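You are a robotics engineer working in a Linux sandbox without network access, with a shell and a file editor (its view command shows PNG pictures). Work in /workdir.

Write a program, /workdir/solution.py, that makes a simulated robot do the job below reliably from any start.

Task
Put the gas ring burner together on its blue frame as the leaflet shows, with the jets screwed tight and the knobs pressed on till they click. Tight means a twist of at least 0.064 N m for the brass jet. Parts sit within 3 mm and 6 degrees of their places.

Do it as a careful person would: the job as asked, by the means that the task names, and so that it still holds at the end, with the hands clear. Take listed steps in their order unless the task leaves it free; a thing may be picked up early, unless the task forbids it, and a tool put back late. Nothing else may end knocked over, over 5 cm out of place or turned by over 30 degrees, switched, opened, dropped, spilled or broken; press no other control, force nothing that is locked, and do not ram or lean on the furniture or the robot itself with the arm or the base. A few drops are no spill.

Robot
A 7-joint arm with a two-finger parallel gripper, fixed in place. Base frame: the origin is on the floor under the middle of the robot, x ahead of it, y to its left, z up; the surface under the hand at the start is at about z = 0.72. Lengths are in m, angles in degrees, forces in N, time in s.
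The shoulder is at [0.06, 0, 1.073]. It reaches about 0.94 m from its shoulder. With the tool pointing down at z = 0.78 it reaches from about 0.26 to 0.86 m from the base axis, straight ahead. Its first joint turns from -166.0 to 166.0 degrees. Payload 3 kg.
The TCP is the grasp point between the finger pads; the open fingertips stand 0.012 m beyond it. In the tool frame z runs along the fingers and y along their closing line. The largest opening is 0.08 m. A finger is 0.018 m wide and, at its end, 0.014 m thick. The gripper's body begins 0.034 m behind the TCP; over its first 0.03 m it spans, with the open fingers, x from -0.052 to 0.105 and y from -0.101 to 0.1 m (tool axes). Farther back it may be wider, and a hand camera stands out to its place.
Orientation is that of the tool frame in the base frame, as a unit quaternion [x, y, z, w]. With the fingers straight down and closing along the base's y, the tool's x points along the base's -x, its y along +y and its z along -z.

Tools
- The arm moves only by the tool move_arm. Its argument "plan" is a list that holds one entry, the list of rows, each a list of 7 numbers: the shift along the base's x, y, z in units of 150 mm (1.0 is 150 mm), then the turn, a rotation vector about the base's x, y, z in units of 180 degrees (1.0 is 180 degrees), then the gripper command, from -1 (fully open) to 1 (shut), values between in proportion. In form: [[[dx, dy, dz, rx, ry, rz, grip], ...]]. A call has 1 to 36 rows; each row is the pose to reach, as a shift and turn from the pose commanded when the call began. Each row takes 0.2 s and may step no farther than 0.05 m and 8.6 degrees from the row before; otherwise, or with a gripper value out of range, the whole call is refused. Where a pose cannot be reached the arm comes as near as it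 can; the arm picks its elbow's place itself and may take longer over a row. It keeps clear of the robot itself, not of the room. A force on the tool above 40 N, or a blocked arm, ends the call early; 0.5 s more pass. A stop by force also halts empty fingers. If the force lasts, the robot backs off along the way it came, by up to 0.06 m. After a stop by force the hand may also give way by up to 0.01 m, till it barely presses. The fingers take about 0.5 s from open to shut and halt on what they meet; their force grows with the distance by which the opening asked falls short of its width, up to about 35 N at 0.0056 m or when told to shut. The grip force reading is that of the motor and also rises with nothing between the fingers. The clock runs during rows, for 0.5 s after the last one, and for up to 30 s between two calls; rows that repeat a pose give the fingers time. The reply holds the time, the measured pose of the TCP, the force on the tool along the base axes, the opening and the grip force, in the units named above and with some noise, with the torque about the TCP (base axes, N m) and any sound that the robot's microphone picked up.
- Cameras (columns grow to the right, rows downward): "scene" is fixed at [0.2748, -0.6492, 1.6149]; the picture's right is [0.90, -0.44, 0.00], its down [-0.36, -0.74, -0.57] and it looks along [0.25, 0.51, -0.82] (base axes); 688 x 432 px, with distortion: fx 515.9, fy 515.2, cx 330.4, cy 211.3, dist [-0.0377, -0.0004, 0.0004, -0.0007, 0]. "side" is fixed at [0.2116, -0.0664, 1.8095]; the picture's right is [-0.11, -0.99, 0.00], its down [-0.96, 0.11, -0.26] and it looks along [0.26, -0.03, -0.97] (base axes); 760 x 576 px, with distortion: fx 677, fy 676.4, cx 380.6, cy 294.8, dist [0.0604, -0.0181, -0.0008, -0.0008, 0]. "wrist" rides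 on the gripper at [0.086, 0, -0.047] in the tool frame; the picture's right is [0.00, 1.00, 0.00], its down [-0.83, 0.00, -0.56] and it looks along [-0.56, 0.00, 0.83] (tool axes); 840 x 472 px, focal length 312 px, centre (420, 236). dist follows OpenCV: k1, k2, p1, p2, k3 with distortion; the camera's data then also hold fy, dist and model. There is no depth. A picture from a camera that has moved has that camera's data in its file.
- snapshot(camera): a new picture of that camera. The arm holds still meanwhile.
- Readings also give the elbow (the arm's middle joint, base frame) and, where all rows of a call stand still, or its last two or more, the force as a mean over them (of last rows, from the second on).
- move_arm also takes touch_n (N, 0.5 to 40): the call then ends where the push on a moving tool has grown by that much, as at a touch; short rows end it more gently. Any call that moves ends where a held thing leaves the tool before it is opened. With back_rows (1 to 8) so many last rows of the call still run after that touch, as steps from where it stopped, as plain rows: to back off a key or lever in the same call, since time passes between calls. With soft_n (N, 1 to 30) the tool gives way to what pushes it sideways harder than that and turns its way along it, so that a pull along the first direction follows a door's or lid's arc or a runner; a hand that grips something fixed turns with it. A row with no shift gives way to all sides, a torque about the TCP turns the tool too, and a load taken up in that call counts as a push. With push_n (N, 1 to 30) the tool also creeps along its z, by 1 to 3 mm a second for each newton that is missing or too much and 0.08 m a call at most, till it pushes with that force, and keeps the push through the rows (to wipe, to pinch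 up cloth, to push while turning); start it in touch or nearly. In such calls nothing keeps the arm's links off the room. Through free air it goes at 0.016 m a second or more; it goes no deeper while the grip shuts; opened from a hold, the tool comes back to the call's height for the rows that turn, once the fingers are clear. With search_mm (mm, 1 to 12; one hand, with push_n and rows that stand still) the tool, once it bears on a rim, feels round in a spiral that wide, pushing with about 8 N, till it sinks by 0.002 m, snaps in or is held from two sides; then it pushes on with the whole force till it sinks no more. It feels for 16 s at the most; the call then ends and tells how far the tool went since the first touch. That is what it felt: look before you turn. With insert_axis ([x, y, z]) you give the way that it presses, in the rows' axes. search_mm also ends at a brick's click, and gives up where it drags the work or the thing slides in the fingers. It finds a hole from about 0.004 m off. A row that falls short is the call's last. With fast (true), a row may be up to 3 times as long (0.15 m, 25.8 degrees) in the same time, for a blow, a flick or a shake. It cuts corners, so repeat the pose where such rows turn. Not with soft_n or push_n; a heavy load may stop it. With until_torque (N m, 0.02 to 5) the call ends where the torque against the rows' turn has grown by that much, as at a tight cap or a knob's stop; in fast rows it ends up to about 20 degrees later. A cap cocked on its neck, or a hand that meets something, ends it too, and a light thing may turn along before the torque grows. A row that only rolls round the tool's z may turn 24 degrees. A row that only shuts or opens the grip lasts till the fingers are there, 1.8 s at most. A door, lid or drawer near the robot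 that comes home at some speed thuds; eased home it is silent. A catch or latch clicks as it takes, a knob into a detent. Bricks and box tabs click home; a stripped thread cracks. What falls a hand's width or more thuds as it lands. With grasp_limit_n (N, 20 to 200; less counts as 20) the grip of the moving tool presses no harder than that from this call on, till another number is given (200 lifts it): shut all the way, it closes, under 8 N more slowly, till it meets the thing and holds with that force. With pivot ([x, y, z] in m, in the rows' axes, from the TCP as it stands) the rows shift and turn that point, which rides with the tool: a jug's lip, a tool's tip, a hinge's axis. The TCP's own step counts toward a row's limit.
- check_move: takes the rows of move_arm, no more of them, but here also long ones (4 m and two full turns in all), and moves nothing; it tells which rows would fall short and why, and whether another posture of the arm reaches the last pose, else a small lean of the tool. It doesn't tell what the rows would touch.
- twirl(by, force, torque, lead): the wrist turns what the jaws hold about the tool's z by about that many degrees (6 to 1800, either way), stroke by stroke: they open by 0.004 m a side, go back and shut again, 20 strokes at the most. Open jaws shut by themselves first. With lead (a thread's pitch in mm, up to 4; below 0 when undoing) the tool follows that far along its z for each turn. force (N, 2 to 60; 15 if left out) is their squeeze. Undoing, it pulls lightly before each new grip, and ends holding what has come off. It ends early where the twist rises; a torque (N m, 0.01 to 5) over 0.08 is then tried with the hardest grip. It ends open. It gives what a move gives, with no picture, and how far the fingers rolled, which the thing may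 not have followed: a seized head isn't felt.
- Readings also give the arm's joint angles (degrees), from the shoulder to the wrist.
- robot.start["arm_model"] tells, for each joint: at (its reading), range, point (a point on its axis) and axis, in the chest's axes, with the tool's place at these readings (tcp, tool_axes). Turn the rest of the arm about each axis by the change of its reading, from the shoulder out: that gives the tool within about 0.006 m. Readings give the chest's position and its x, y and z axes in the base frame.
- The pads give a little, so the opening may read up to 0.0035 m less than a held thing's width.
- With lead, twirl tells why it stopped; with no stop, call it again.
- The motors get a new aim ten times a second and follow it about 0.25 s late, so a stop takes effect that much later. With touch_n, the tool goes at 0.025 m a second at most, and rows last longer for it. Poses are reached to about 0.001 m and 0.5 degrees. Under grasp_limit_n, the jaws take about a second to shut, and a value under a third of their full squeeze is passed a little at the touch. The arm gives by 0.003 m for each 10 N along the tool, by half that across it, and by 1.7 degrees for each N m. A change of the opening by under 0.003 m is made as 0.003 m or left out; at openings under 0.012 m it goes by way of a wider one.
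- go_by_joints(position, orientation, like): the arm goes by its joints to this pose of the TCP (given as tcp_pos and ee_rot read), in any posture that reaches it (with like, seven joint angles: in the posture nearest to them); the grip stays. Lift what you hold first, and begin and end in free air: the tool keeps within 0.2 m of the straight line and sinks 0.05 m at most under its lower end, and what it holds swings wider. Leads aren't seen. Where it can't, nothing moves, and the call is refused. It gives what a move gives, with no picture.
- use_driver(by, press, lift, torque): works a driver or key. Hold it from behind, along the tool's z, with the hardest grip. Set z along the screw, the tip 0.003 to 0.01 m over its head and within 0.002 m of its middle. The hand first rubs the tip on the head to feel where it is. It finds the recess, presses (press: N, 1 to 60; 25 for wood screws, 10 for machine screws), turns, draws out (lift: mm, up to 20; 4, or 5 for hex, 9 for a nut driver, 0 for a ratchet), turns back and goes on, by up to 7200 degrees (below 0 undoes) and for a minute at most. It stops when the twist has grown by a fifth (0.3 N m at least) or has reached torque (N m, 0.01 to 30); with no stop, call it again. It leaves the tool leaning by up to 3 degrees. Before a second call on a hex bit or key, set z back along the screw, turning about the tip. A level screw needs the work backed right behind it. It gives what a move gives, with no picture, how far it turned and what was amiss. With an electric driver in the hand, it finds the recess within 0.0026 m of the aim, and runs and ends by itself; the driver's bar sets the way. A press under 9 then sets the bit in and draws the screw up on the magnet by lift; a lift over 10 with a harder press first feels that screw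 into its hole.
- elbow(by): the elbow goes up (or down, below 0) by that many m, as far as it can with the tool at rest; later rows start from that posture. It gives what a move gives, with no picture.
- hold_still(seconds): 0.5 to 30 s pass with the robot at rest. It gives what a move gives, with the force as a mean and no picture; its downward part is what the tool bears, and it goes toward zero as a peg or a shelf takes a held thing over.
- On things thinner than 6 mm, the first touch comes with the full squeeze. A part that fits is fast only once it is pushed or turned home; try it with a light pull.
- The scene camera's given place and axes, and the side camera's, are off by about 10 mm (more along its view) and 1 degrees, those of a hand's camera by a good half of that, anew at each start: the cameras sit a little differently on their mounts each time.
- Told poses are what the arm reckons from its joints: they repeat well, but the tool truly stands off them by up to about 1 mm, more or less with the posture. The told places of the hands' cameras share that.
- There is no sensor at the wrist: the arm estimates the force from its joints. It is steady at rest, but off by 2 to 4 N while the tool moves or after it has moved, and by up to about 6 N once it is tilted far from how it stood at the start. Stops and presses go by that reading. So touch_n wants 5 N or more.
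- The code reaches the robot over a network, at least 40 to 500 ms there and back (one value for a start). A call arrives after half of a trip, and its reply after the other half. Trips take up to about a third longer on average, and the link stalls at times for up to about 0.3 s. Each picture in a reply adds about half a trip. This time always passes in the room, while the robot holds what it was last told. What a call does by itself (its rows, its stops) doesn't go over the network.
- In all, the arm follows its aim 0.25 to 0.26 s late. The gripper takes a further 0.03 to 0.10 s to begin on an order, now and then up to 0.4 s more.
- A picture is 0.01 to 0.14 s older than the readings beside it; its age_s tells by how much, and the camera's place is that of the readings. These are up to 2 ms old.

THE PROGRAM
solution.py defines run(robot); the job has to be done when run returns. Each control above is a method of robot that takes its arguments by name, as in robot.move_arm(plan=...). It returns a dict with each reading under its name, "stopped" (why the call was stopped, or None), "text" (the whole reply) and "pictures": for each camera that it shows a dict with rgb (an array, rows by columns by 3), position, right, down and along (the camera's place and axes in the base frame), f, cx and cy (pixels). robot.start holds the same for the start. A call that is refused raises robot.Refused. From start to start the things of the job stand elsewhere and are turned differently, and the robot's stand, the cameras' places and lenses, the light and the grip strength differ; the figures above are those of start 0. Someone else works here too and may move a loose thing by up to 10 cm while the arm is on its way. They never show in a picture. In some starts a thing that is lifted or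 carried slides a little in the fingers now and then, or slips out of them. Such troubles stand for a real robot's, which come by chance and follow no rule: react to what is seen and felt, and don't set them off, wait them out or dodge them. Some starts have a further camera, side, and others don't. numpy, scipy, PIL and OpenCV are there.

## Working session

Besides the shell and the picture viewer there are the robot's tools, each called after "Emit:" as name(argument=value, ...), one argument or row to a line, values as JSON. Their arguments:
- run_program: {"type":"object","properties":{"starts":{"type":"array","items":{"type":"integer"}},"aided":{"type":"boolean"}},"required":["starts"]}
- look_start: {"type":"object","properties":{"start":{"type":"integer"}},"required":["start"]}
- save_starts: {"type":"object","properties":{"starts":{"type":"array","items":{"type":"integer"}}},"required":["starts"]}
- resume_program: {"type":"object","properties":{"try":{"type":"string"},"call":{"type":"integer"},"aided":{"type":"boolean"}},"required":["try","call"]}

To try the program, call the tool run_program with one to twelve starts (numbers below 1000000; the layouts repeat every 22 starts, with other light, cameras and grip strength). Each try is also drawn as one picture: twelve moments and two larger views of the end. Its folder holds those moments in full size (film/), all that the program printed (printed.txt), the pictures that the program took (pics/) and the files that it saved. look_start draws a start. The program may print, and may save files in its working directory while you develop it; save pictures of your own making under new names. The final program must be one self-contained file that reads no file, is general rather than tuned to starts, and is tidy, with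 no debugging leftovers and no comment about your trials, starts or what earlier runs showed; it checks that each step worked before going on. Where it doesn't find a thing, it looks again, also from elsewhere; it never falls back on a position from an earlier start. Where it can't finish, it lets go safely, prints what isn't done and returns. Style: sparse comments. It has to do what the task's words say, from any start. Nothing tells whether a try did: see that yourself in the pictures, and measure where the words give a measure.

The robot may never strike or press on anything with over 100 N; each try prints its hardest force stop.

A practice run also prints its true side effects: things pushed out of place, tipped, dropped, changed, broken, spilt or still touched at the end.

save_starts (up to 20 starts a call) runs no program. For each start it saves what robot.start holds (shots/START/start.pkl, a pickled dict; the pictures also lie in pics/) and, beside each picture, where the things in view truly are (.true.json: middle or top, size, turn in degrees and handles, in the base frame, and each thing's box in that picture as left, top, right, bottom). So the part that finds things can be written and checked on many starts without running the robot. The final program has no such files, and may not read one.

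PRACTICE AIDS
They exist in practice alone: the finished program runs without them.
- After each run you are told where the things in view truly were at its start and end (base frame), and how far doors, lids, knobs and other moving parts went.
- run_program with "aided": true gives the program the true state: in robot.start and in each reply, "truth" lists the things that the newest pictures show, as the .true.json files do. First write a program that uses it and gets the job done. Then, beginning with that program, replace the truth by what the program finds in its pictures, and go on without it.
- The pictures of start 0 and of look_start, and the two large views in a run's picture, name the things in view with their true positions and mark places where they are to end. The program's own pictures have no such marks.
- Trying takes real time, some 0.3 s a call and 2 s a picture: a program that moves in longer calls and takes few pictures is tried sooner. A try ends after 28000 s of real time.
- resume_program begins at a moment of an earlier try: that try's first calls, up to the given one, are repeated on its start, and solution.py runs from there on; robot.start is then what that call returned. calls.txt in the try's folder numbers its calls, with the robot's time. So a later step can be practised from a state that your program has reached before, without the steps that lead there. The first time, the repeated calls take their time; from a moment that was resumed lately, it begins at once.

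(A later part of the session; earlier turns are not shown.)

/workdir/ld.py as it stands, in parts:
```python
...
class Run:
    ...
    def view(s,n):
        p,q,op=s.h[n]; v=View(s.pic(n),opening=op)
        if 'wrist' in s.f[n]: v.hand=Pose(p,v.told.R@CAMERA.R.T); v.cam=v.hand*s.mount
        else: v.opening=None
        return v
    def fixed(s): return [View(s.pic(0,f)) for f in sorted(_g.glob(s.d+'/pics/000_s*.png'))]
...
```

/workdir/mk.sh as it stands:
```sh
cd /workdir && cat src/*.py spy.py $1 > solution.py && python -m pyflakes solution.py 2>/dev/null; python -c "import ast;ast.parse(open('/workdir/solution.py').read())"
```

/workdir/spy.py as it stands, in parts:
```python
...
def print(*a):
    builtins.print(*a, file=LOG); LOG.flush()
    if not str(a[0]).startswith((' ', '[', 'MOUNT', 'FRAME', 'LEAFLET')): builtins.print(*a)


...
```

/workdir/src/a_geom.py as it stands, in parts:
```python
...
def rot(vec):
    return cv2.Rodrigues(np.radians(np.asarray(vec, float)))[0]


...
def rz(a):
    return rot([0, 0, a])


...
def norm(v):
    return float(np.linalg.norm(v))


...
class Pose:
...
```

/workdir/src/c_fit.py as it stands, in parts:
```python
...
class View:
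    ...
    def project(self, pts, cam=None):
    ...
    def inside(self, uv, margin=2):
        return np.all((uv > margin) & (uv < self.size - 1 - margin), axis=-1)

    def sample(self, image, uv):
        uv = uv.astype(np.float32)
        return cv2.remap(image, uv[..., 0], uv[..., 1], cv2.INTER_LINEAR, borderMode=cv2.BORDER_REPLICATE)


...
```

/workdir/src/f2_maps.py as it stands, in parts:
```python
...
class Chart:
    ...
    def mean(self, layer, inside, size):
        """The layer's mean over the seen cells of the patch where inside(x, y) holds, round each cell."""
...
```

```bash
cd /workdir; cat src/f2_maps.py src/f3_search.py; cat p2.py p4.py
```

```text
# ---------------------------------------------------------------- searching the worktop

def ramp(x, low, high):
    return np.clip((x - low) / (high - low), 0, 1)


def tint(view, name):
    """How much each pixel looks like a material, from 0 to 1."""
    r, g, b = cv2.split(view.rgb + 0.02)
    if name == "blue":
        return ramp((b - r) / (b + r), 0.08, 0.18)
    if name == "red":
        return ramp((r - g) / (r + g), 0.22, 0.32)
    if name == "brass":
        return ramp((r - b) / (r + b), 0.12, 0.28) * ramp((r - g) / (r + g), 0.32, 0.24)
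    level = np.log(view.channel("light") + 0.02)
    if name == "level":
        return level
    if name == "busy":
        return ramp(np.abs(level - cv2.GaussianBlur(level, (0, 0), 3)), 0.02, 0.1)
    small = cv2.resize(level, None, fx=0.125, fy=0.125, interpolation=cv2.INTER_AREA)
    ground = cv2.resize(median_filter(small, 23), level.shape[::-1])
    return ramp(ground - level, 0.15, 0.5) * ramp(np.abs(r - b) / (r + b), 0.25, 0.15)


def blot(view, solids):
    """A picture that is 1 where the solids are seen."""
    mask = np.zeros(view.size[::-1], np.uint8)
    for solid in solids:
        solid = solid[(solid - view.cam.p) @ view.cam.R[:, 2] > 0.01]
        if len(solid) > 2:
            cv2.fillConvexPoly(mask, cv2.convexHull(np.clip(view.project(solid), -9999, 9999).round().astype(np.int32)), 1)
    return mask


class Chart:
    """A level grid on which pictures from several places are laid over each other."""

    def __init__(self, pose, xs, ys, cell):
        self.cell = cell
        x, y = np.meshgrid(np.arange(*xs, cell), np.arange(*ys, cell), indexing="ij")
        self.points = pose(np.stack([x, y, 0 * x], -1) * MM)

    def lay(self, views, name, height, hidden):
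        """A material's mean over the views, and how many of them see each cell."""
        points, total, count = self.points + height * MM * UP, 0, 0
        for view, mask in zip(views, hidden):
            uv = view.project(points)
            seen = view.inside(uv) & ((points - view.cam.p) @ view.cam.R[:, 2] > 0.02) & (view.sample(mask, uv) == 0)
            total, count = total + view.sample(tint(view, name), uv) * seen, count + seen
        return (total / np.maximum(count, 1)).astype(np.float32), count

    def mean(self, layer, inside, size):
        """The layer's mean over the seen cells of the patch where inside(x, y) holds, round each cell."""
        values, count = layer
        n = int(size / self.cell) + 1
        x, y = np.meshgrid(*[np.arange(-n, n + 1) * self.cell] * 2, indexing="ij")
        patch = inside(x, y).astype(np.float32)
        total, seen = (cv2.filter2D(a, -1, patch / patch.sum(), borderType=cv2.BORDER_CONSTANT)
                       for a in (values, (count > 0).astype(np.float32)))
        return total / np.maximum(seen, 0.05), seen

    def contrast(self, layer, inner, outer, rim):
        """By how much a disc or ring stands out from the band round it."""
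        def band(x, y):
            r = np.hypot(x, y)
            return ((r > outer + 2) & (r < outer + 2 + rim)) | ((r < inner - 2) & (r > inner - 2 - rim))

        within, seen = self.mean(layer, lambda x, y: (np.hypot(x, y) >= inner) & (np.hypot(x, y) <= outer), outer)
        return (within - self.mean(layer, band, outer + rim + 2)[0]) * (seen > 0.5)

    def peaks(self, score, floor, apart, most):
        score, found = score.copy(), []
        while len(found) < most and score.max() > floor:
            at = self.points[np.unravel_index(score.argmax(), score.shape)]
            found.append((at, float(score.max())))
            score[np.linalg.norm(self.points - at, axis=-1) < apart * MM] = floor
        return found


def finger_blots(views):
    return [blot(v, [v.hand(c) for c in finger_covers(v.opening)] if v.hand else []) for v in views]


def spot_frame(views):
    """The middle of the largest blue disc on the worktop, or None."""
    chart = Chart(Pose([0, 0, TABLE]), (-200, 1100), (-1000, 1000), 5)
    scores = [chart.contrast(chart.lay([v], "blue", 22, [m]), 0, 100, 30) for v, m in zip(views, finger_blots(views))]
    found = chart.peaks(np.max(scores, axis=0), 0.35, 100, 1)
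    return found[0][0] if found else None


# Material, height, inner and outer radius of the patch that gives a part away.
PATCHES = {RING: ("dark", 22, 48, 78), LARGE_CROWN: ("brass", 14, 53, 74), HEAD: ("dark", 20, 0, 26),
           SMALL_CROWN: ("brass", 12, 0, 22), KNOB: ("red", 14, 0, 14), JET: ("brass", 7, 0, 6)}


class Search:
    """Finds the parts that the bench does not know yet in a set of pictures."""

    def __init__(self, eyes, views):
        self.eyes, self.bench, self.views = eyes, eyes.bench, views
        self.chart = Chart(self.bench.frame.pose, *WORKTOP, 2)

    def lay(self, name, height):
        known = [h for t in self.bench.things if t is not self.bench.held for h in t.hulls()]
        known += [self.bench.frame.pose(h) for h in STRANGERS]
        return self.chart.lay(self.views, name, height, [blot(v, known + self.eyes.covers(v)) for v in self.views])

    def guesses(self, kind, most):
        """Groups of poses, one group for each spot where such a part may be."""
        chart = self.chart
        if kind is RACK:
            layer, turns = self.lay("brass", 8), np.arange(0, 180, 10)

            def board(turn, grown):
                c, s = np.cos(np.radians(turn)), np.sin(np.radians(turn))
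                return chart.mean(layer, lambda x, y: (abs(c * x + s * y) < 38 + grown) & (abs(c * y - s * x) < 83 + grown), 110)

            scores = np.array([(2.7 * board(a, 0)[0] - 2.4 * board(a, 10)[0]) * (board(a, 0)[1] > 0.4) for a in turns])
            for at, _ in chart.peaks(scores.max(axis=0), 0.25, 60, most):
                cell = np.unravel_index(np.linalg.norm(chart.points - at, axis=-1).argmin(), scores.shape[1:])
                yaw = self.bench.frame.pose.yaw + turns[scores[:, cell[0], cell[1]].argmax()]
                yield [Pose(at, rz(yaw + a)) * Pose([0.0153, 0, 0]) for a in (0, 180)]
        elif kind is SLEEVE:
            layer = self.lay("level", 36)
            rim, seen = chart.mean(layer, lambda x, y: abs(np.hypot(x, y) - 10.8) < 1.5, 13)
            hole, seen_hole = chart.mean(layer, lambda x, y: np.hypot(x, y) < 7, 8)
            for at, _ in chart.peaks((rim - hole) * (seen > 0.7) * (seen_hole > 0.7), 0.25, 20, most):
                yield [Pose(at)]
        else:
            name, height, inner, outer = PATCHES[kind]
            for at, _ in chart.peaks(chart.contrast(self.lay(name, height), inner, outer, 8), 0.12, 1.5 * outer + 5, most):
                yield rests(kind, at)

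    def find(self, kind, wanted):
        bench, found = self.bench, []
        for poses in self.guesses(kind, wanted + 3):
            thing = Thing(kind, poses[0])
            fit = self.eyes.settle(thing, self.views, poses)
            if DEBUG and fit.share > .45: print('  found', kind.name, np.round(fit.pose.p, 3), '%.0f share %.2f n %d err %.2f' % (fit.pose.yaw, fit.share, fit.count, fit.error), fit.sound)
            if fit.sound:
                thing.pose = fit.pose
                found.append((fit.quality, thing))
        for _, thing in sorted(found, key=lambda f: -f[0]):
            if len(bench.all(kind)) < PARTS.get(kind, 1) and all(norm(t.middle - thing.middle) > 0.012 for t in bench.all(kind)):
                bench.things.append(thing)

    def find_supports(self):
        bench = self.bench
        known = bench.all(SUPPORT)
        fresh = [Thing(SUPPORT, rack.pose * slot) for rack in bench.all(RACK) for slot in SLOTS]
        fresh = [t for t in fresh if all(norm(t.middle - other.middle) > 0.012 for other in known)]
        bench.things += fresh
        fits = [self.eyes.settle(thing, self.views, doubt=3) for thing in fresh]
        for thing, fit in sorted(zip(fresh, fits), key=lambda pair: pair[1].quality):
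            if DEBUG: print('  found support', np.round(fit.pose.p, 3), '%.0f share %.2f n %d err %.2f' % (fit.pose.yaw, fit.share, fit.count, fit.error), fit.sound)
            thing.pose = fit.pose
            if not fit.sound or len(bench.all(SUPPORT)) > 4:
                bench.things.remove(thing)

    def run(self):
        """True if all parts are known afterwards."""
        bench = self.bench
        for kind in (RING, LARGE_CROWN, RACK, SUPPORT, HEAD, SMALL_CROWN, KNOB, SLEEVE, JET):
            wanted = PARTS.get(kind, 1) - len(bench.all(kind))
            if wanted and kind is SUPPORT:
                self.find_supports()
            elif wanted:
                self.find(kind, wanted)
        return all(len(bench.all(kind)) == n for kind, n in PARTS.items())
from p1 import *
def top(b,out):
    im=np.full((800,1000,3),200,np.uint8); inv=b.frame.pose.inv()
    def px(p): return np.c_[600-p[:,1]*1000,400-p[:,0]*1000].astype(np.int32)
    for s in FIXTURES:
        c=s.pose(np.array(list(itertools.product(*[(-h-s.radius*(i<2),h+s.radius*(i<2)) for i,h in enumerate(s.half)])))); cv2.polylines(im,[cv2.convexHull(px(c))],True,(0,0,0))
    for t in b.things:
        for h in t.hulls(): cv2.fillConvexPoly(im,cv2.convexHull(px(inv(h))),{JET:(0,160,255),KNOB:(0,0,255),FRAME:(200,120,0),SLEEVE:(255,255,255),RACK:(80,140,200),LEAFLET:(230,230,230)}.get(t.kind,(40,40,40)))
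    for t in b.all(SUPPORT):
        for h in t.hulls(): cv2.fillConvexPoly(im,cv2.convexHull(px(inv(h))),(40,40,40))
    c=px(inv(b.chain.shoulder[None]))[0]
    for r in (780,850): cv2.circle(im,(int(c[0]),int(c[1])),r,(0,150,0))
    return im[150:750,450:]
if __name__=='__main__':
  ims=[]
  for n in map(int,sys.argv[1:]):
    job,b=world(n); im=np.ascontiguousarray(top(b,None)); cv2.putText(im,str(n),(10,30),0,1,(0,0,0),2); ims.append(im)
    for t in b.loose(JET)+b.loose(SLEEVE):
        gs=handling_grasps(t,b.top); ok=[g for g in gs if b.access(t.pose*g.hand,g.gap)>0]
        if len(ok)<6:
            reach=[g for g in gs if b.posture(t.pose*g.hand) is not None]
            print(n,t.kind.name,np.round(b.frame.pose.inv()(t.middle)/MM),'r %.3f'%norm((t.middle-b.chain.shoulder)[:2]),'ok',len(ok),'reach',len(reach),'of',len(gs),'best room %.1f'%(max([b.room(t.pose*g.hand,g.gap) for g in reach] or [-1])/MM))
  mont(ims,'v/m.png',3,.9)
from p1 import *
rng=np.random.default_rng(0)
def make(t,b,x):
    yaw,tilt,roll,dy,dx=x; R=rot(rz(yaw)[:,0]*roll)@tool(yaw,tilt)
    w=17 if t.kind is JET else 25; gap=min(80,w+7+2*abs(dy))*MM
    low=(finger_points(gap)@R.T)[:,2].min()
    z=b.top-low+(1.8 if t.kind is JET else (18 if abs(dy)<5 else 8))*MM
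    c=t.middle if t.kind is JET else t.pose([0,0,.026 if abs(dy)<5 else .016])
    # tool z offset so that height fits
    d=(c[2]-z-R[2,0]*dx*MM-R[2,1]*dy*MM)/R[2,2]
    return Pose(c-R@[dx*MM,dy*MM,d],R),gap,d/MM
def score(t,b,x,skip=()):
    h,gap,d=make(t,b,x)
    if d>9.5: return -99
    if b.posture(h) is None: return -99
    return b.room(h,gap,[t,*skip])/MM
lo=np.array([-360,-35,-12,-28,-4.]);hi=np.array([360,60,12,28,4.])
def best(t,b,mask,skip=()):
    xs=rng.uniform(lo,hi,(1500,5))*mask; s=np.array([score(t,b,x,skip) for x in xs]); out=[]
    for k in np.argsort(-s)[:5]:
        x,v=xs[k],s[k]
        for i in range(250):
            y=np.clip(x+rng.normal(size=5)*[5,3,2,4,1]*mask*(1-i/300),lo,hi); w=score(t,b,y,skip)
            if w>v: x,v=y,w
        out.append((v,x))
    v,x=max(out,key=lambda o:o[0]); x=x.copy(); x[0]=wrap(x[0]-heading(t.middle-b.chain.shoulder)); return '%.1f %s'%(v,np.round(x).astype(int).tolist())
C=[(7,(87,-281)),(9,(82,-331)),(9,(108,-277)),(9,(77,-136)),(14,(100,-319)),(14,(149,-263)),(14,(94,-193)),(16,(105,-352)),(18,(103,-183)),(19,(113,-187))]
for n,xy in C[int(sys.argv[1])::2]:
    job,b=world(n); t=min(b.loose(),key=lambda t:norm(b.frame.pose.inv()(t.middle)[:2]/MM-xy))
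    b.things=[x for x in b.things if x is t or x.kind not in (JET,SLEEVE)]
    print(n,t.kind.name,xy,'plain',best(t,b,np.array([1,1,0,0,1])),'offset',best(t,b,np.array([1,1,0,1,1])),'all',best(t,b,np.ones(5)),'| no supports',best(t,b,np.array([1,1,0,1,1]),b.all(SUPPORT)),flush=True)
```

View /workdir/start0/pics/000_scene.png

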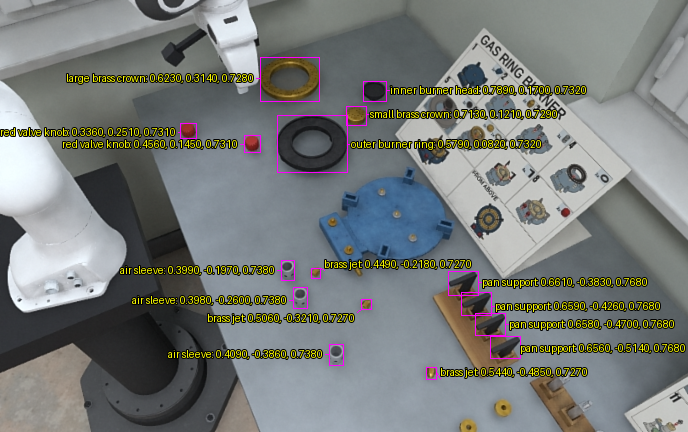

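```bash
cd /workdir; sh mk.sh; OMP_NUM_THREADS=1 python p1.py 0 12 1
```

```text
0 1s mv0>0 up-25>42 je mv0>0 up40>-25 je up-25>48 je sl sl sl ri he cr cr su su su su kn kn
12 2s up-20>48 je up-25>48 je up45>-25 je sl sl sl ri he cr(-10) cr su su su su(10) kn(-20) kn
1 2s up45>-25 je up-20>42 je mv-10>-10 mv-20>-20 mv-20>-20 mv-20>-20 mv-20>-20 LOOP sl sl sl ri he cr cr su su su su(10) kn kn
```

Emit:
run_program(
  starts=[0],
  aided=true,
)

```text
start 0: the program ran to its end; ended at 891 s after 309 calls; force stops 0; side effects: none; picture: runs/009_start0/film.png
truly, at the start (base frame, m): air sleeve middle [0.399, -0.197, 0.738], turned 78.0 degrees; air sleeve middle [0.398, -0.26, 0.738], turned 118.0 degrees; air sleeve middle [0.409, -0.386, 0.738], turned 151.0 degrees; outer burner ring middle [0.579, 0.082, 0.732], turned -179.0 degrees; inner burner head middle [0.789, 0.17, 0.732], turned 80.0 degrees; large brass crown middle [0.623, 0.314, 0.728], turned -4.0 degrees; small brass crown middle [0.713, 0.121, 0.729], turned 93.0 degrees; pan support middle [0.661, -0.383, 0.768], turned -2.0 degrees; pan support middle [0.659, -0.426, 0.768], turned -2.0 degrees; pan support middle [0.658, -0.47, 0.768], turned -2.0 degrees; pan support middle [0.656, -0.514, 0.768], turned -2.0 degrees; brass jet middle [0.449, -0.218, 0.727], turned 34.0 degrees; brass jet middle [0.506, -0.321, 0.727], turned 35.0 degrees; brass jet middle [0.544, -0.485, 0.727], turned -120.0 degrees; red valve knob middle [0.456, 0.145, 0.731], turned -68.0 degrees; red valve knob middle [0.336, 0.251, 0.731], turned -13.0 degrees
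truly, at the end (base frame, m): air sleeve middle [0.65, -0.18, 0.76], turned 94.0 degrees; air sleeve middle [0.65, -0.243, 0.76], turned 135.0 degrees; air sleeve middle [0.649, -0.117, 0.76], turned -164.0 degrees; outer burner ring middle [0.65, -0.18, 0.781], turned 90.0 degrees; inner burner head middle [0.649, -0.18, 0.781], turned 50.0 degrees; large brass crown middle [0.65, -0.181, 0.795], turned -49.0 degrees; small brass crown middle [0.65, -0.181, 0.795], turned 63.0 degrees; pan support middle [0.708, -0.122, 0.783], turned 45.0 degrees; pan support middle [0.708, -0.238, 0.783], turned -45.0 degrees; pan support middle [0.592, -0.122, 0.783], turned 135.0 degrees; pan support middle [0.592, -0.238, 0.783], turned -135.0 degrees; brass jet middle [0.65, -0.18, 0.757], turned -20.0 degrees; brass jet middle [0.65, -0.243, 0.757], turned 162.0 degrees; brass jet middle [0.65, -0.117, 0.757], turned -5.0 degrees; red valve knob middle [0.521, -0.144, 0.765], turned -96.0 degrees; red valve knob middle [0.521, -0.216, 0.765], turned -88.0 degrees
```

```bash
cd /workdir; cat runs/009_start0/log.txt | cut -c1-330
```

```text
  leaflet [0.9  0.63 0.59 0.52 0.44 0.36]
MOUNT [0.08636460722631113, 0.0004026892125602587, -0.051895131518531125, -26.3104390426961, -27.34002733116078, 86.67879905837316]
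FRAME [0.6496616461078274, -0.18097442534883243, 0.7199535542000889, -0.0801736518615957]
LEAFLET [0.7693082122148036, -0.18218628100187367, 0.7199535542000889, -0.11330909221033811]
  bosses 90.0 -0.41 next -0.06 n 19
  found outer ring [0.579 0.081 0.72 ] 90 share 0.97 n 1019 err 0.45 True
  found large crown [0.624 0.313 0.72 ] 0 share 0.91 n 508 err 0.39 True
  found rack [ 0.677 -0.451  0.72 ] -2 share 0.69 n 367 err 0.59 True
  found support [ 0.679 -0.384  0.728] -2 share 0.64 n 72 err 0.38 True
  found support [ 0.675 -0.473  0.728] -3 share 0.70 n 158 err 0.50 True
  found support [ 0.677 -0.429  0.728] -3 share 0.71 n 135 err 0.48 True
  found support [ 0.674 -0.517  0.728] -4 share 0.74 n 193 err 0.49 True
  found inner head [0.789 0.169 0.72 ] 0 share 1.00 n 187 err 0.39 True
  found small crown [0.713 0.12  0.72 ] 0 share 0.94 n 245 err 0.62 True
  found knob [0.456 0.145 0.72 ] 0 share 0.88 n 111 err 0.57 True
  found knob [0.335 0.251 0.72 ] 0 share 0.89 n 83 err 0.58 True
  found air sleeve [ 0.409 -0.387  0.72 ] 0 share 0.77 n 147 err 0.37 True
  found air sleeve [ 0.397 -0.261  0.72 ] 0 share 0.91 n 382 err 0.41 True
  found air sleeve [ 0.398 -0.198  0.72 ] 0 share 0.88 n 485 err 0.43 True
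  found jet [ 0.441 -0.223  0.727] 121 share 0.98 n 142 err 0.51 True
  found jet [ 0.498 -0.326  0.727] 122 share 0.98 n 128 err 0.42 True
  found jet [ 0.548 -0.48   0.727] -31 share 0.97 n 110 err 0.51 True
[34 s, call 18] jet
  inspect jet [0.6 0.2 0. ] share 1.00 n 56 err 0.31 pic 21 TRUE [0.2 0.4 0.3] tilt 90/90
  shut 14.6 of 15.2 tilt 0 cost 5.3 grip 35.2 off [-0.3  0.4 -0.5]
  held [-0.4 -0.  -0.1  0.  -0.1  0. ] 0.95/0.51 [ 0.7 -0.  -0.8  0.1 -0.7 -0. ] 1.00/0.15 pic 27 TRUE [-0.1  0.6 -0.3] tilt 90/90
  inspect jet [ 0.4 -0.6 -1.9] share 0.93 n 43 err 0.21 pic 34 TRUE [-0.5 -0.5  0.3] tilt 90/90
  shut 14.6 of 15.2 tilt -25 cost 3.1 grip 35.6 off [-0.3  0.1  0.7]
  held [-0.3 -0.  -0.   0.  -0.1 -0. ] 0.73/0.61 [ 1.1 -0.  -1.2  0.1  0.8 -0.1] 0.80/0.53 pic 42 TRUE [ 0.2  0.9 -0.2] tilt 23/23
  inspect jet [4.2 0.  0. ] share 1.00 n 51 err 0.15 pic 47 TRUE [ 0.5  0.9 -0.5] tilt 0/0
  shut 13.2 of 13.5 tilt 0 cost 0.1 grip 34.9 off [0.5 0.4 0.4]
  held [-0.6 -0.  -0.1 -0.  -0.   0. ] 1.00/0.26 [-0.2 -0.  -0.3 -0.1 -1.1  0. ] 1.00/0.21 pic 53 TRUE [ 0.5  0.9 -0.3] tilt 0/0
  frame [ 0.01 -0.07  0.02  0.07] 0.86 875
  down 4.2 True [ 0.5 -1.3  0.8]
  twirl #56 F [0.3, -0.9, -0.1] op 0.0224 ['mean force: [0.19, -0.85, -0.32]', 'fingers rolled: 720.0', 'strokes: 6']
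  twirl #58 F [1.3, -0.5, -0.7] op 0.0224 ['mean force: [1.29, -0.57, -0.73]', 'fingers rolled: 693.0', 'strokes: 7', 'stopped: the twist at the wrist rose to the torque asked for']
  placed [0.  0.  0.2] 1.00 55 pic 60 TRUE [0.5 0.9 0.5] tilt 0/0
[229 s, call 60] jet
  inspect jet [-0.2  1.   0. ] share 1.00 n 56 err 0.24 pic 62 TRUE [ 0.6 -0.5  0.3] tilt 90/90
  shut 14.6 of 15.2 tilt 0 cost 5.4 grip 34.8 off [-0.1 -0.  -0.8]
  held [-0.8 -0.  -0.1  0.  -0.1 -0. ] 0.76/0.41 [ 0.4 -0.  -1.   0.1 -1.5 -0.1] 1.00/0.13 pic 68 TRUE [-0.2  1.   0. ] tilt 90/90
  inspect jet [ 0.4 -0.7 -1.6] share 1.00 n 54 err 0.36 pic 73 TRUE [-0.4  0.6  0.3] tilt 90/90
  shut 14.6 of 15.2 tilt 35 cost 2.6 grip 35.2 off [ 0.1 -0.3 -0.3]
  held [ 0.4  0.1  0.  -0.   0.1 -0.1] 0.53/0.40 [-1.7 -0.   2.1  0.2 -1.1  0.1] 0.88/0.35 pic 79 TRUE [-0.1  0.5 -0. ] tilt 27/27
  inspect jet [-4.2  3.3  0. ] share 1.00 n 51 err 0.19 pic 84 TRUE [-0.   0.7 -0.5] tilt 0/0
  shut 13.2 of 13.5 tilt 0 cost 0.1 grip 34.7 off [-0.1  0.5  0.2]
  held [-0.3 -0.  -0.   0.  -0.   0. ] 0.93/0.40 [ 0.4 -0.  -0.6  0.1 -0.7 -0. ] 0.98/0.35 pic 90 TRUE [0.5 1.  0.1] tilt 0/0
  frame [-0.19  0.23  0.02  0.06] 0.90 671
  down 4.0 True [-1.  -0.2 -0.1]
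  twirl #93 F [-0.4, -1.1, 0.0] op 0.0224 ['mean force: [-0.41, -1.03, -0.14]', 'fingers rolled: 720.0', 'strokes: 6']
  twirl #95 F [0.1, -1.2, -2.0] op 0.0224 ['mean force: [0.12, -1.12, -1.74]', 'fingers rolled: 693.0', 'strokes: 7', 'stopped: the twist at the wrist rose to the torque asked for']
  placed [-0.   0.2 -0.3] 1.00 55 pic 97 TRUE [0.6 0.9 0.5] tilt 0/0
[397 s, call 97] jet
  inspect jet [-0.4  1.   0. ] share 1.00 n 47 err 0.31 pic 99 TRUE [ 1.2 -0.   0.3] tilt 90/90
  shut 14.6 of 15.2 tilt -25 cost 2.0 grip 35.3 off [ 0.3 -0.4 -0.2]
  held [-0.2 -0.  -0.   0.  -0.  -0. ] 0.94/0.52 [ 1.  -0.  -1.3  0.2  1.8 -0.1] 0.96/0.41 pic 106 TRUE [-0.   0.4 -0.3] tilt 17/17
  inspect jet [ 2.2 -1.7  0. ] share 1.00 n 51 err 0.21 pic 111 TRUE [ 0.7  0.4 -0.5] tilt 0/0
  gone? air sleeve 0.35 58 sight 3.9
  shut 13.2 of 13.5 tilt 0 cost 0.2 grip 35.0 off [ 0.2 -0.   0.1]
  held [-0.5 -0.1 -0.1 -0.  -0.   0. ] 1.00/0.35 [ 0.2 -0.1 -0.5 -0.1 -1.   0.1] 1.00/0.24 pic 117 TRUE [ 0.2  0.5 -0.2] tilt 1/0
  frame [-0.16  0.16  0.11 -0.  ] 0.87 652
  down 4.1 True [-1.1 -0.6 -0.3]
  twirl #120 F [0.0, -1.1, -2.2] op 0.0224 ['mean force: [0.1, -1.04, -2.19]', 'fingers rolled: 720.0', 'strokes: 6']
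  twirl #122 F [-0.6, -1.4, -0.8] op 0.0224 ['mean force: [-0.58, -1.29, -0.55]', 'fingers rolled: 701.0', 'strokes: 7', 'stopped: the twist at the wrist rose to the torque asked for']
  placed [-0.1  0.2 -0.4] 1.00 55 pic 124 TRUE [0.6 0.8 0.5] tilt 0/0
[553 s, call 124] air sleeve
  inspect air sleeve [0.3 0.4 0. ] share 0.87 n 166 err 0.36 pic 126 TRUE [0.3 0.5 0. ] tilt 0/0
  shut 24.8 of 25.0 tilt 0 cost 0.1 grip 34.6 off [-0.1  0.2 -0.4]
  held [ 0.  -0.1  0.   0.   0.3 -0. ] 0.98/0.38 [-1.4 -0.   0.3  0.3  3.6 -0. ] 0.78/0.48 pic 132 TRUE [ 0.1  0.9 -0.2] tilt 1/0
  frame [-0.33 -0.01  0.1   0.06] 0.87 718
  down -0.2 False [ 1.4 -1.4  4.1]
  placed [-0.2  0.   0.3] 0.94 167 pic 137 TRUE [0.3 1.  0. ] tilt 0/0
[575 s, call 137] air sleeve
  inspect air sleeve [0.3 0.3 0. ] share 0.82 n 156 err 0.36 pic 139 TRUE [0.3 0.7 0. ] tilt 0/0
  shut 24.3 of 25.0 tilt 0 cost 0.0 grip 35.2 off [ 0.4  0.1 -0.3]
  held [ 0.4 -0.   0.1 -0.   0.2 -0. ] 0.98/0.41 [-1.1 -0.   0.4 -0.   3.6  0. ] 0.78/0.53 pic 145 TRUE [ 0.6  0.6 -0.2] tilt 0/0
  frame [-0.43  0.1   0.04  0.06] 0.94 486
  down -0.0 True [ 0.5 -1.   0.2]
  placed [-0.3  0.5  0.2] 0.97 198 pic 150 TRUE [0.4 1.  0. ] tilt 0/0
[596 s, call 150] air sleeve
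  inspect air sleeve [-0.4  0.6  0. ] share 0.72 n 136 err 0.34 pic 152 TRUE [0.3 0.6 0. ] tilt 0/0
  shut 25.1 of 25.0 tilt 0 cost 0.1 grip 34.7 off [ 0.4 -0.5  0.2]
  held [-0.1  0.  -0.1 -0.  -0.1  0. ] 0.98/0.43 [-1.2 -0.  -0.  -0.1  3.2  0.1] 0.77/0.61 pic 158 TRUE [ 0.8  0.3 -0.1] tilt 0/0
  frame [-0.24  0.19  0.    0.04] 0.86 396
  down -0.2 True [ 0.4 -0.3 -0.4]
  placed [-0.2 -0.1  0.2] 0.98 198 pic 163 TRUE [0.5 0.9 0. ] tilt 0/0
[619 s, call 163] outer ring
  bosses 0.0 -0.66 next -0.05 n 39
  ring 0.97 pic 170 TRUE [-1.   0.3  0. ] tilt 0/0 yaw 0
  inspect outer ring [-0.   0.1  0. ] share 0.93 n 399 err 0.32 pic 172 TRUE [0.2 0.9 0. ] tilt 0/0 yaw 0
  shut 34.8 of 34.0 tilt 0 cost 0.5 grip 35.2 off [ 0.7 -0.   0.5]
  held [ 0.1  0.1 -0.1  0.1 -0.1 -0.4] 0.85/0.39 [ 0.2  0.1 -0.2  0.  -0.2 -0.5] 0.84/0.37 pic 178 TRUE [ 0.2  1.5 -0.1] tilt 0/0 yaw 1
  frame [-0.38 -0.01 -0.02  0.01] 0.81 200
  down 0.5 True [-0.3 -1.1 -6.4]
  placed [ 0.1 -0.6  0.2] 0.76 311 pic 183 TRUE [-0.5  0.9  0. ] tilt 0/0 yaw 0
[653 s, call 183] inner head
  inspect inner head [0.1 0.  0. ] share 1.00 n 174 err 0.17 pic 185 TRUE [0.3 1.5 0. ] tilt 0/0
  shut 55.6 of 56.0 tilt 0 cost 0.5 grip 35.0 off [0.5 0.4 0.8]
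  held [ 0.2  0.   0.2 -0.   1.   0. ] 0.65/0.57 [ 1.1 -0.  -1.6  0.3 -2.9  0. ] 0.61/0.47 pic 191 TRUE [ 0.3  1.  -0.3] tilt 1/0
  frame [-0.55  0.09  0.03  0.05] 0.81 412
  down -0.0 True [-0.1 -1.6  0.7]
  placed [-0.3  0.1 -0.5] 0.50 91 pic 196 TRUE [-0.7  1.   0. ] tilt 0/0
[676 s, call 196] small crown
  inspect small crown [-0.   0.2  0. ] share 0.99 n 151 err 0.29 pic 198 TRUE [0.5 0.9 0.8] tilt 0/0
  shut 46.7 of 47.6 tilt 0 cost 0.5 grip 35.0 off [ 0.3 -0.   0. ]
  held [ 0.1  0.1  0.   0.   0.  -0. ] 0.52/0.57 [ 0.4  0.1 -0.3 -0.  -1.3 -0.1] 0.51/0.55 pic 204 TRUE [0.7 0.5 0.9] tilt 1/0
  frame [-0.46  0.1  -0.02  0.06] 0.80 386
  down -0.3 False [ 0.  -1.2  3.6]
  placed [-0.  -0.1 -0.8] 0.95 40 pic 209 TRUE [ 0.3 -0.  -0.2] tilt 0/0
[698 s, call 209] large crown
  inspect large crown [-0.6  0.2  0. ] share 0.78 n 352 err 0.56 pic 211 TRUE [ 0.2  0.4 -0.5] tilt 0/0
  shut 25.7 of 25.0 tilt 0 cost 0.5 grip 35.4 off [-0.1  0.4  0.1]
  held [-0.2 -0.1  0.1  0.1  0.1  0.3] 0.56/0.58 [-0.7  0.   0.6 -0.1  0.1  0.1] 0.55/0.46 pic 217 TRUE [-0.1  0.2  0.2] tilt 0/0
  frame [-0.3   0.13 -0.05  0.04] 0.85 240
  down 0.2 True [-0.1 -0.1 -1.4]
  placed [-0.3 -0.1 -0.6] 0.45 97 pic 222 TRUE [ 0.3 -0.  -0.5] tilt 0/0
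[723 s, call 222] pan support
  inspect pan support [-0.2 -0.2  0. ] share 0.84 n 102 err 0.37 pic 224 TRUE [0.3 0.5 0. ] tilt 0/0 yaw 0
  shut 8.1 of 8.0 tilt 0 cost 0.4 grip 35.4 off [-0.4  0.3  0.4]
  held [-0.5  0.  -0.  -0.   0.1 -0. ] 0.89/0.22 [-2.1  0.   0.8 -0.  -1.3  0.1] 0.89/0.43 pic 230 TRUE [1.  0.6 0.8] tilt 1/1 yaw 0
  frame [-0.18  0.03 -0.    0.02] 1.00 55
  down 0.0 True [-2.1 -0.6 -0.1]
  placed [ 0.1 -0.1 -0.6] 0.79 60 pic 235 TRUE [0.9 0.6 0. ] tilt 0/0 yaw 0
[744 s, call 235] pan support
  inspect pan support [1.  0.7 0. ] share 0.75 n 86 err 0.30 pic 237 TRUE [0.9 0.4 0. ] tilt 0/0 yaw -1
  shut 8.1 of 8.0 tilt 0 cost 0.5 grip 34.8 off [-0.4  0.2  0.1]
  held [-0.3  0.  -0.1 -0.   0.1 -0.1] 0.87/0.39 [ 0.2 -0.  -0.3 -0.1  0.5 -0.1] 0.86/0.32 pic 243 TRUE [-0.5  1.  -0.2] tilt 1/0 yaw -0
  frame [-0.07  0.04 -0.    0.01] 0.67 37
  down 0.1 False [-1.7  0.4  4.1]
  placed [0.3 0.3 0. ] 0.90 71 pic 248 TRUE [-0.4  1.   0. ] tilt 0/0 yaw 0
[766 s, call 248] pan support
  inspect pan support [0.3 0.5 0. ] share 0.90 n 108 err 0.39 pic 250 TRUE [0.5 1.3 0. ] tilt 0/0 yaw 0
  shut 8.1 of 8.0 tilt 0 cost 1.2 grip 34.8 off [-0.3 -0.2 -0.4]
  held [ 0.1  0.1  0.  -0.   0.  -0.1] 0.89/0.34 [ 0.6 -0.  -0.2 -0.2  0.4  0.1] 0.88/0.26 pic 257 TRUE [ 0.2 -0.3  0.3] tilt 0/0 yaw 0
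  frame [-0.53  0.02  0.03 -0.01] 0.89 283
  down 0.3 True [-0.5  0.2  0.6]
  placed [-0.4 -0.4  0.1] 0.96 76 pic 262 TRUE [-0.2 -0.1  0. ] tilt 0/0 yaw 0
[791 s, call 262] pan support
  inspect pan support [-0.5  1.1  0. ] share 0.77 n 88 err 0.28 pic 265 TRUE [0.4 1.4 0. ] tilt 0/0 yaw 0
  shut 8.1 of 8.0 tilt 0 cost 1.2 grip 35.5 off [ 0.1 -0.2  0.8]
  held [-0.3  0.  -0.1 -0.  -0.1 -0. ] 0.89/0.37 [-0.1  0.  -0.3 -0.1 -0.2  0. ] 0.90/0.33 pic 273 TRUE [-0.5 -0.1  0.2] tilt 0/0 yaw 0
  frame [-0.18  0.03 -0.01 -0.01] 0.87 273
  down -0.1 True [-0.4 -0.9  1. ]
  placed [ 0.1 -0.1 -0.3] 1.00 76 pic 278 TRUE [-0.9 -0.3  0. ] tilt 0/0 yaw 0
[820 s, call 278] knob
  inspect knob [ 0.8 -0.4  0. ] share 0.86 n 96 err 0.48 pic 281 TRUE [0.4 0.2 0. ] tilt 0/0
  shut 30.5 of 31.0 tilt 0 cost 0.1 grip 35.2 off [-0.  0.  0.]
  held [-0.7  0.  -0.1 -0.  -0.1  0. ] 0.79/0.58 [-0.1 -0.  -0.7  0.2  1.6  0. ] 0.84/0.53 pic 287 TRUE [0.3 0.8 0. ] tilt 1/1
  frame [-0.31  0.3  -0.01  0.01] 0.86 354
  down -0.4 True [ 0.8 -1.4  0.8]
  ~290 ['the tool went since the first touch: [0.0, 0.0003, -0.0011]', 'heard: snap']
  search #290 F [1.6, -0.5, 0.0] op 0.0305 ['mean force: [1.83, 0.48, 8.19]', 'the tool went since the first touch: [0.0, 0.0003, -0.0011]', 'heard: snap', 'stopped in row 3: it sank and bears again, or is held from two sides; the commanded pose is now the measured one']
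  pressed -1.6 [ 0.8 -0.  -1.6]
  placed [-0.2  0.1 -1.1] 0.89 107 pic 293 TRUE [ 0.2  0.9 -2. ] tilt 0/0
[859 s, call 293] knob
  inspect knob [-0. -0.  0.] share 0.91 n 102 err 0.50 pic 295 TRUE [-0.3  0.   0. ] tilt 0/0
  shut 30.8 of 31.0 tilt 0 cost 0.1 grip 35.5 off [-0.6  0.6  0.4]
  held [-0.7  0.  -0.1 -0.  -0.1 -0. ] 0.80/0.55 [-0.2  0.  -0.7 -0.   1.6 -0.1] 0.84/0.50 pic 301 TRUE [ 0.4  0.9 -0.2] tilt 0/0
  frame [-0.35  0.13 -0.02  0.03] 0.86 223
  down 0.4 True [ 0.4  0.  -0.7]
  ~304 ['the tool went since the first touch: [0.0, 0.0006, -0.0015]', 'heard: snap']
  search #304 F [1.2, -0.3, -0.8] op 0.0308 ['mean force: [1.05, -0.43, 8.44]', 'the tool went since the first touch: [0.0, 0.0006, -0.0015]', 'heard: snap', 'stopped in row 3: it sank and bears again, or is held from two sides; the commanded pose is now the measured one']
  pressed -2.2 [ 1.   0.7 -2.2]
  placed [-0.2  0.3 -0.6] 0.93 111 pic 307 TRUE [ 0.5  0.7 -2. ] tilt 0/0
```

View /workdir/runs/009_start0/film.png

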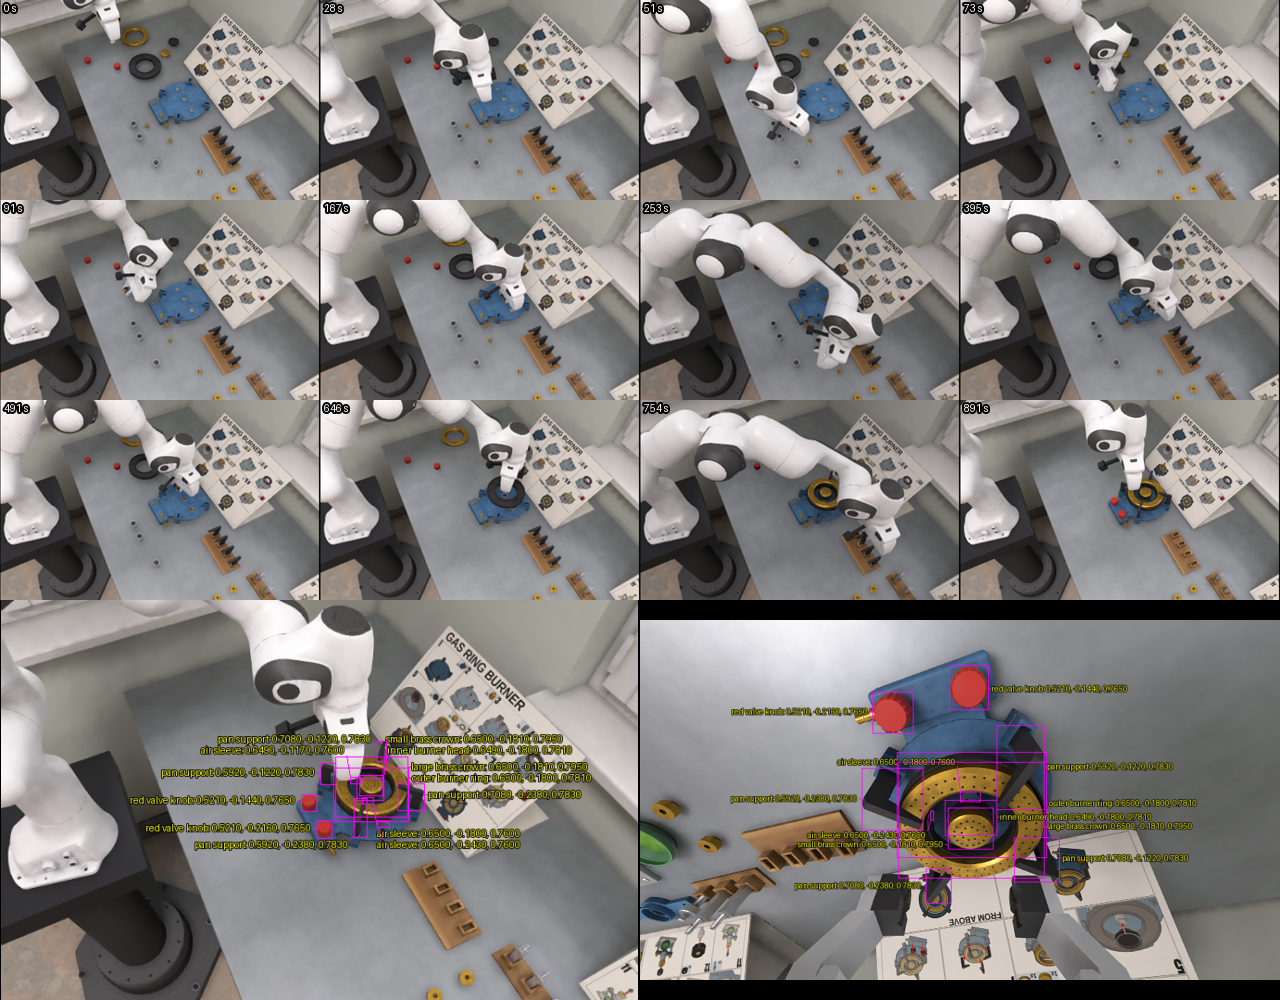

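```bash
cd /workdir; ls -t v | head -50; ls runs/009_start0 | head; ls runs/009_start0/pics | wc -l; cat ld.py; cat runs/009_start0/calls.txt | sed -n '1,5p;50,62p'
```

```text
a.txt
b.txt
world13.pkl
world21.pkl
world10.pkl
world20.pkl
world9.pkl
world19.pkl
world8.pkl
world18.pkl
world7.pkl
world17.pkl
world6.pkl
world16.pkl
world5.pkl
world15.pkl
world4.pkl
world14.pkl
world3.pkl
world2.pkl
world1.pkl
world12.pkl
world11.pkl
world0.pkl
m.png
log.txt
a.png
b.png
c.png
s3.png
s2.png
s1.png
s0.png
m3.png
m2.png
m1.png
m0.png
calls.txt
film
film.png
hands.json
log.txt
pics
printed.txt
solution.py
texts.txt
truths.json
148
from dev import *
import glob as _g
exec(source(sorted(_g.glob('/workdir/src/*.py'))))
class Run:
    def __init__(s,d):
        s.d=d=sorted(_g.glob(f'/workdir/runs/{d}*'),key=len)[0]; s.h={int(k):v for k,v in json.load(open(d+'/hands.json')).items()}
        fs=sorted([f for f in _g.glob(d+'/pics/*.png') if int(os.path.basename(f).split('_')[0])>0],key=lambda f:int(os.path.basename(f).split('_')[0]))
        s.f=dict(zip(sorted(s.h)[1:],fs)); s.f[0]=d+'/pics/000_wrist.png'
        s.mount=CAMERA
        for l in open(d+'/printed.txt'):
            if l.startswith('MOUNT'): x=eval(l[5:]); s.mount=Pose(x[:3],rot(x[3:]))
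    def pic(s,n,f=None):
        f=f or s.f[n]; p=json.load(open(f[:-3]+'json')); p['rgb']=cv2.imread(f)[...,::-1].copy(); return p
    def view(s,n):
        p,q,op=s.h[n]; v=View(s.pic(n),opening=op)
        if 'wrist' in s.f[n]: v.hand=Pose(p,v.told.R@CAMERA.R.T); v.cam=v.hand*s.mount
        else: v.opening=None
        return v
    def fixed(s): return [View(s.pic(0,f)) for f in sorted(_g.glob(s.d+'/pics/000_s*.png'))]
if __name__=='__main__':
    import argparse
    p=argparse.ArgumentParser();p.add_argument('run');p.add_argument('n',type=int,nargs='+');p.add_argument('-c',type=int,default=3);p.add_argument('-s',type=float,default=1.25);p.add_argument('--crop',type=int,nargs=4,default=[170,130,670,472]);p.add_argument('-f',action='store_true');p.add_argument('-g',type=float,default=1)
    a=p.parse_args();r=Run(a.run);ims=[]
    for n in a.n:
        im=cv2.imread(r.f[n]); c=a.crop
        if not a.f: im=im[c[1]:c[3],c[0]:c[2]]
        im=np.ascontiguousarray(im); cv2.putText(im,str(n),(4,16),0,.55,(0,255,255),1); ims.append(im)
    mont(ims,'/workdir/v/m.png',a.c,.75 if a.f and a.s==1.25 else a.s,gain=a.g)
1 3.3 s move_arm
2 3.5 s snapshot
3 6.5 s move_arm
4 6.7 s snapshot
5 9.5 s move_arm
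50 105.7 s move_arm
51 107.4 s move_arm
52 111.3 s move_arm
53 111.5 s snapshot
54 112.9 s move_arm
55 114.4 s move_arm
56 167.1 s twirl
57 168.4 s move_arm
58 226.5 s twirl
59 228.6 s move_arm
60 228.8 s snapshot
61 231.9 s move_arm
62 232.1 s snapshot
```

```bash
cd /workdir; cat > lf.py <<'E'
from ld import *
r=Run('009_start0')
for l in open(r.d+'/log.txt'):
    if l.startswith('MOUNT'): x=eval(l[5:]); r.mount=Pose(x[:3],rot(x[3:]))
    if l.startswith('LEAFLET'): x=eval(l[7:]); L=Pose(x[:3],rz(x[3]))
u,v=np.meshgrid(np.linspace(.215,-.215,1290),np.linspace(1.0,0,915))
P=L(np.stack([.185*v,u,.005+.2375*v],-1))
best=[]
for n in r.f:
    if 'wrist' not in r.f[n]: continue
    w=r.view(n); uv=w.project(P[::20,::20]); s=w.inside(uv).mean()
    best.append((s/norm(w.cam.p-P.mean((0,1)))**1,n))
best.sort(reverse=True); print(best[:6])
ims=[]
w=r.fixed()[-1]
for w in [r.fixed()[-1], r.view(best[0][1])]:
    ims.append((np.clip(w.sample(w.rgb,w.project(P)),0,1)*255).astype(np.uint8)[...,::-1])
cv2.imwrite('v/m.png',cv2.resize(np.vstack(ims),None,fx=.8,fy=.8))
E
python lf.py; sed -i "s|for l in open(d+'/printed.txt'):|for l in open(d+('/log.txt' if os.path.exists(d+'/log.txt') else '/printed.txt')):|" ld.py
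```

```text
[(np.float64(1.711729522225661), 235), (np.float64(1.6323369751516292), 248), (np.float64(1.3905382674962514), 230), (np.float64(1.3605102013075063), 309), (np.float64(1.3531657333874456), 183), (np.float64(1.345102155716337), 243)]
```

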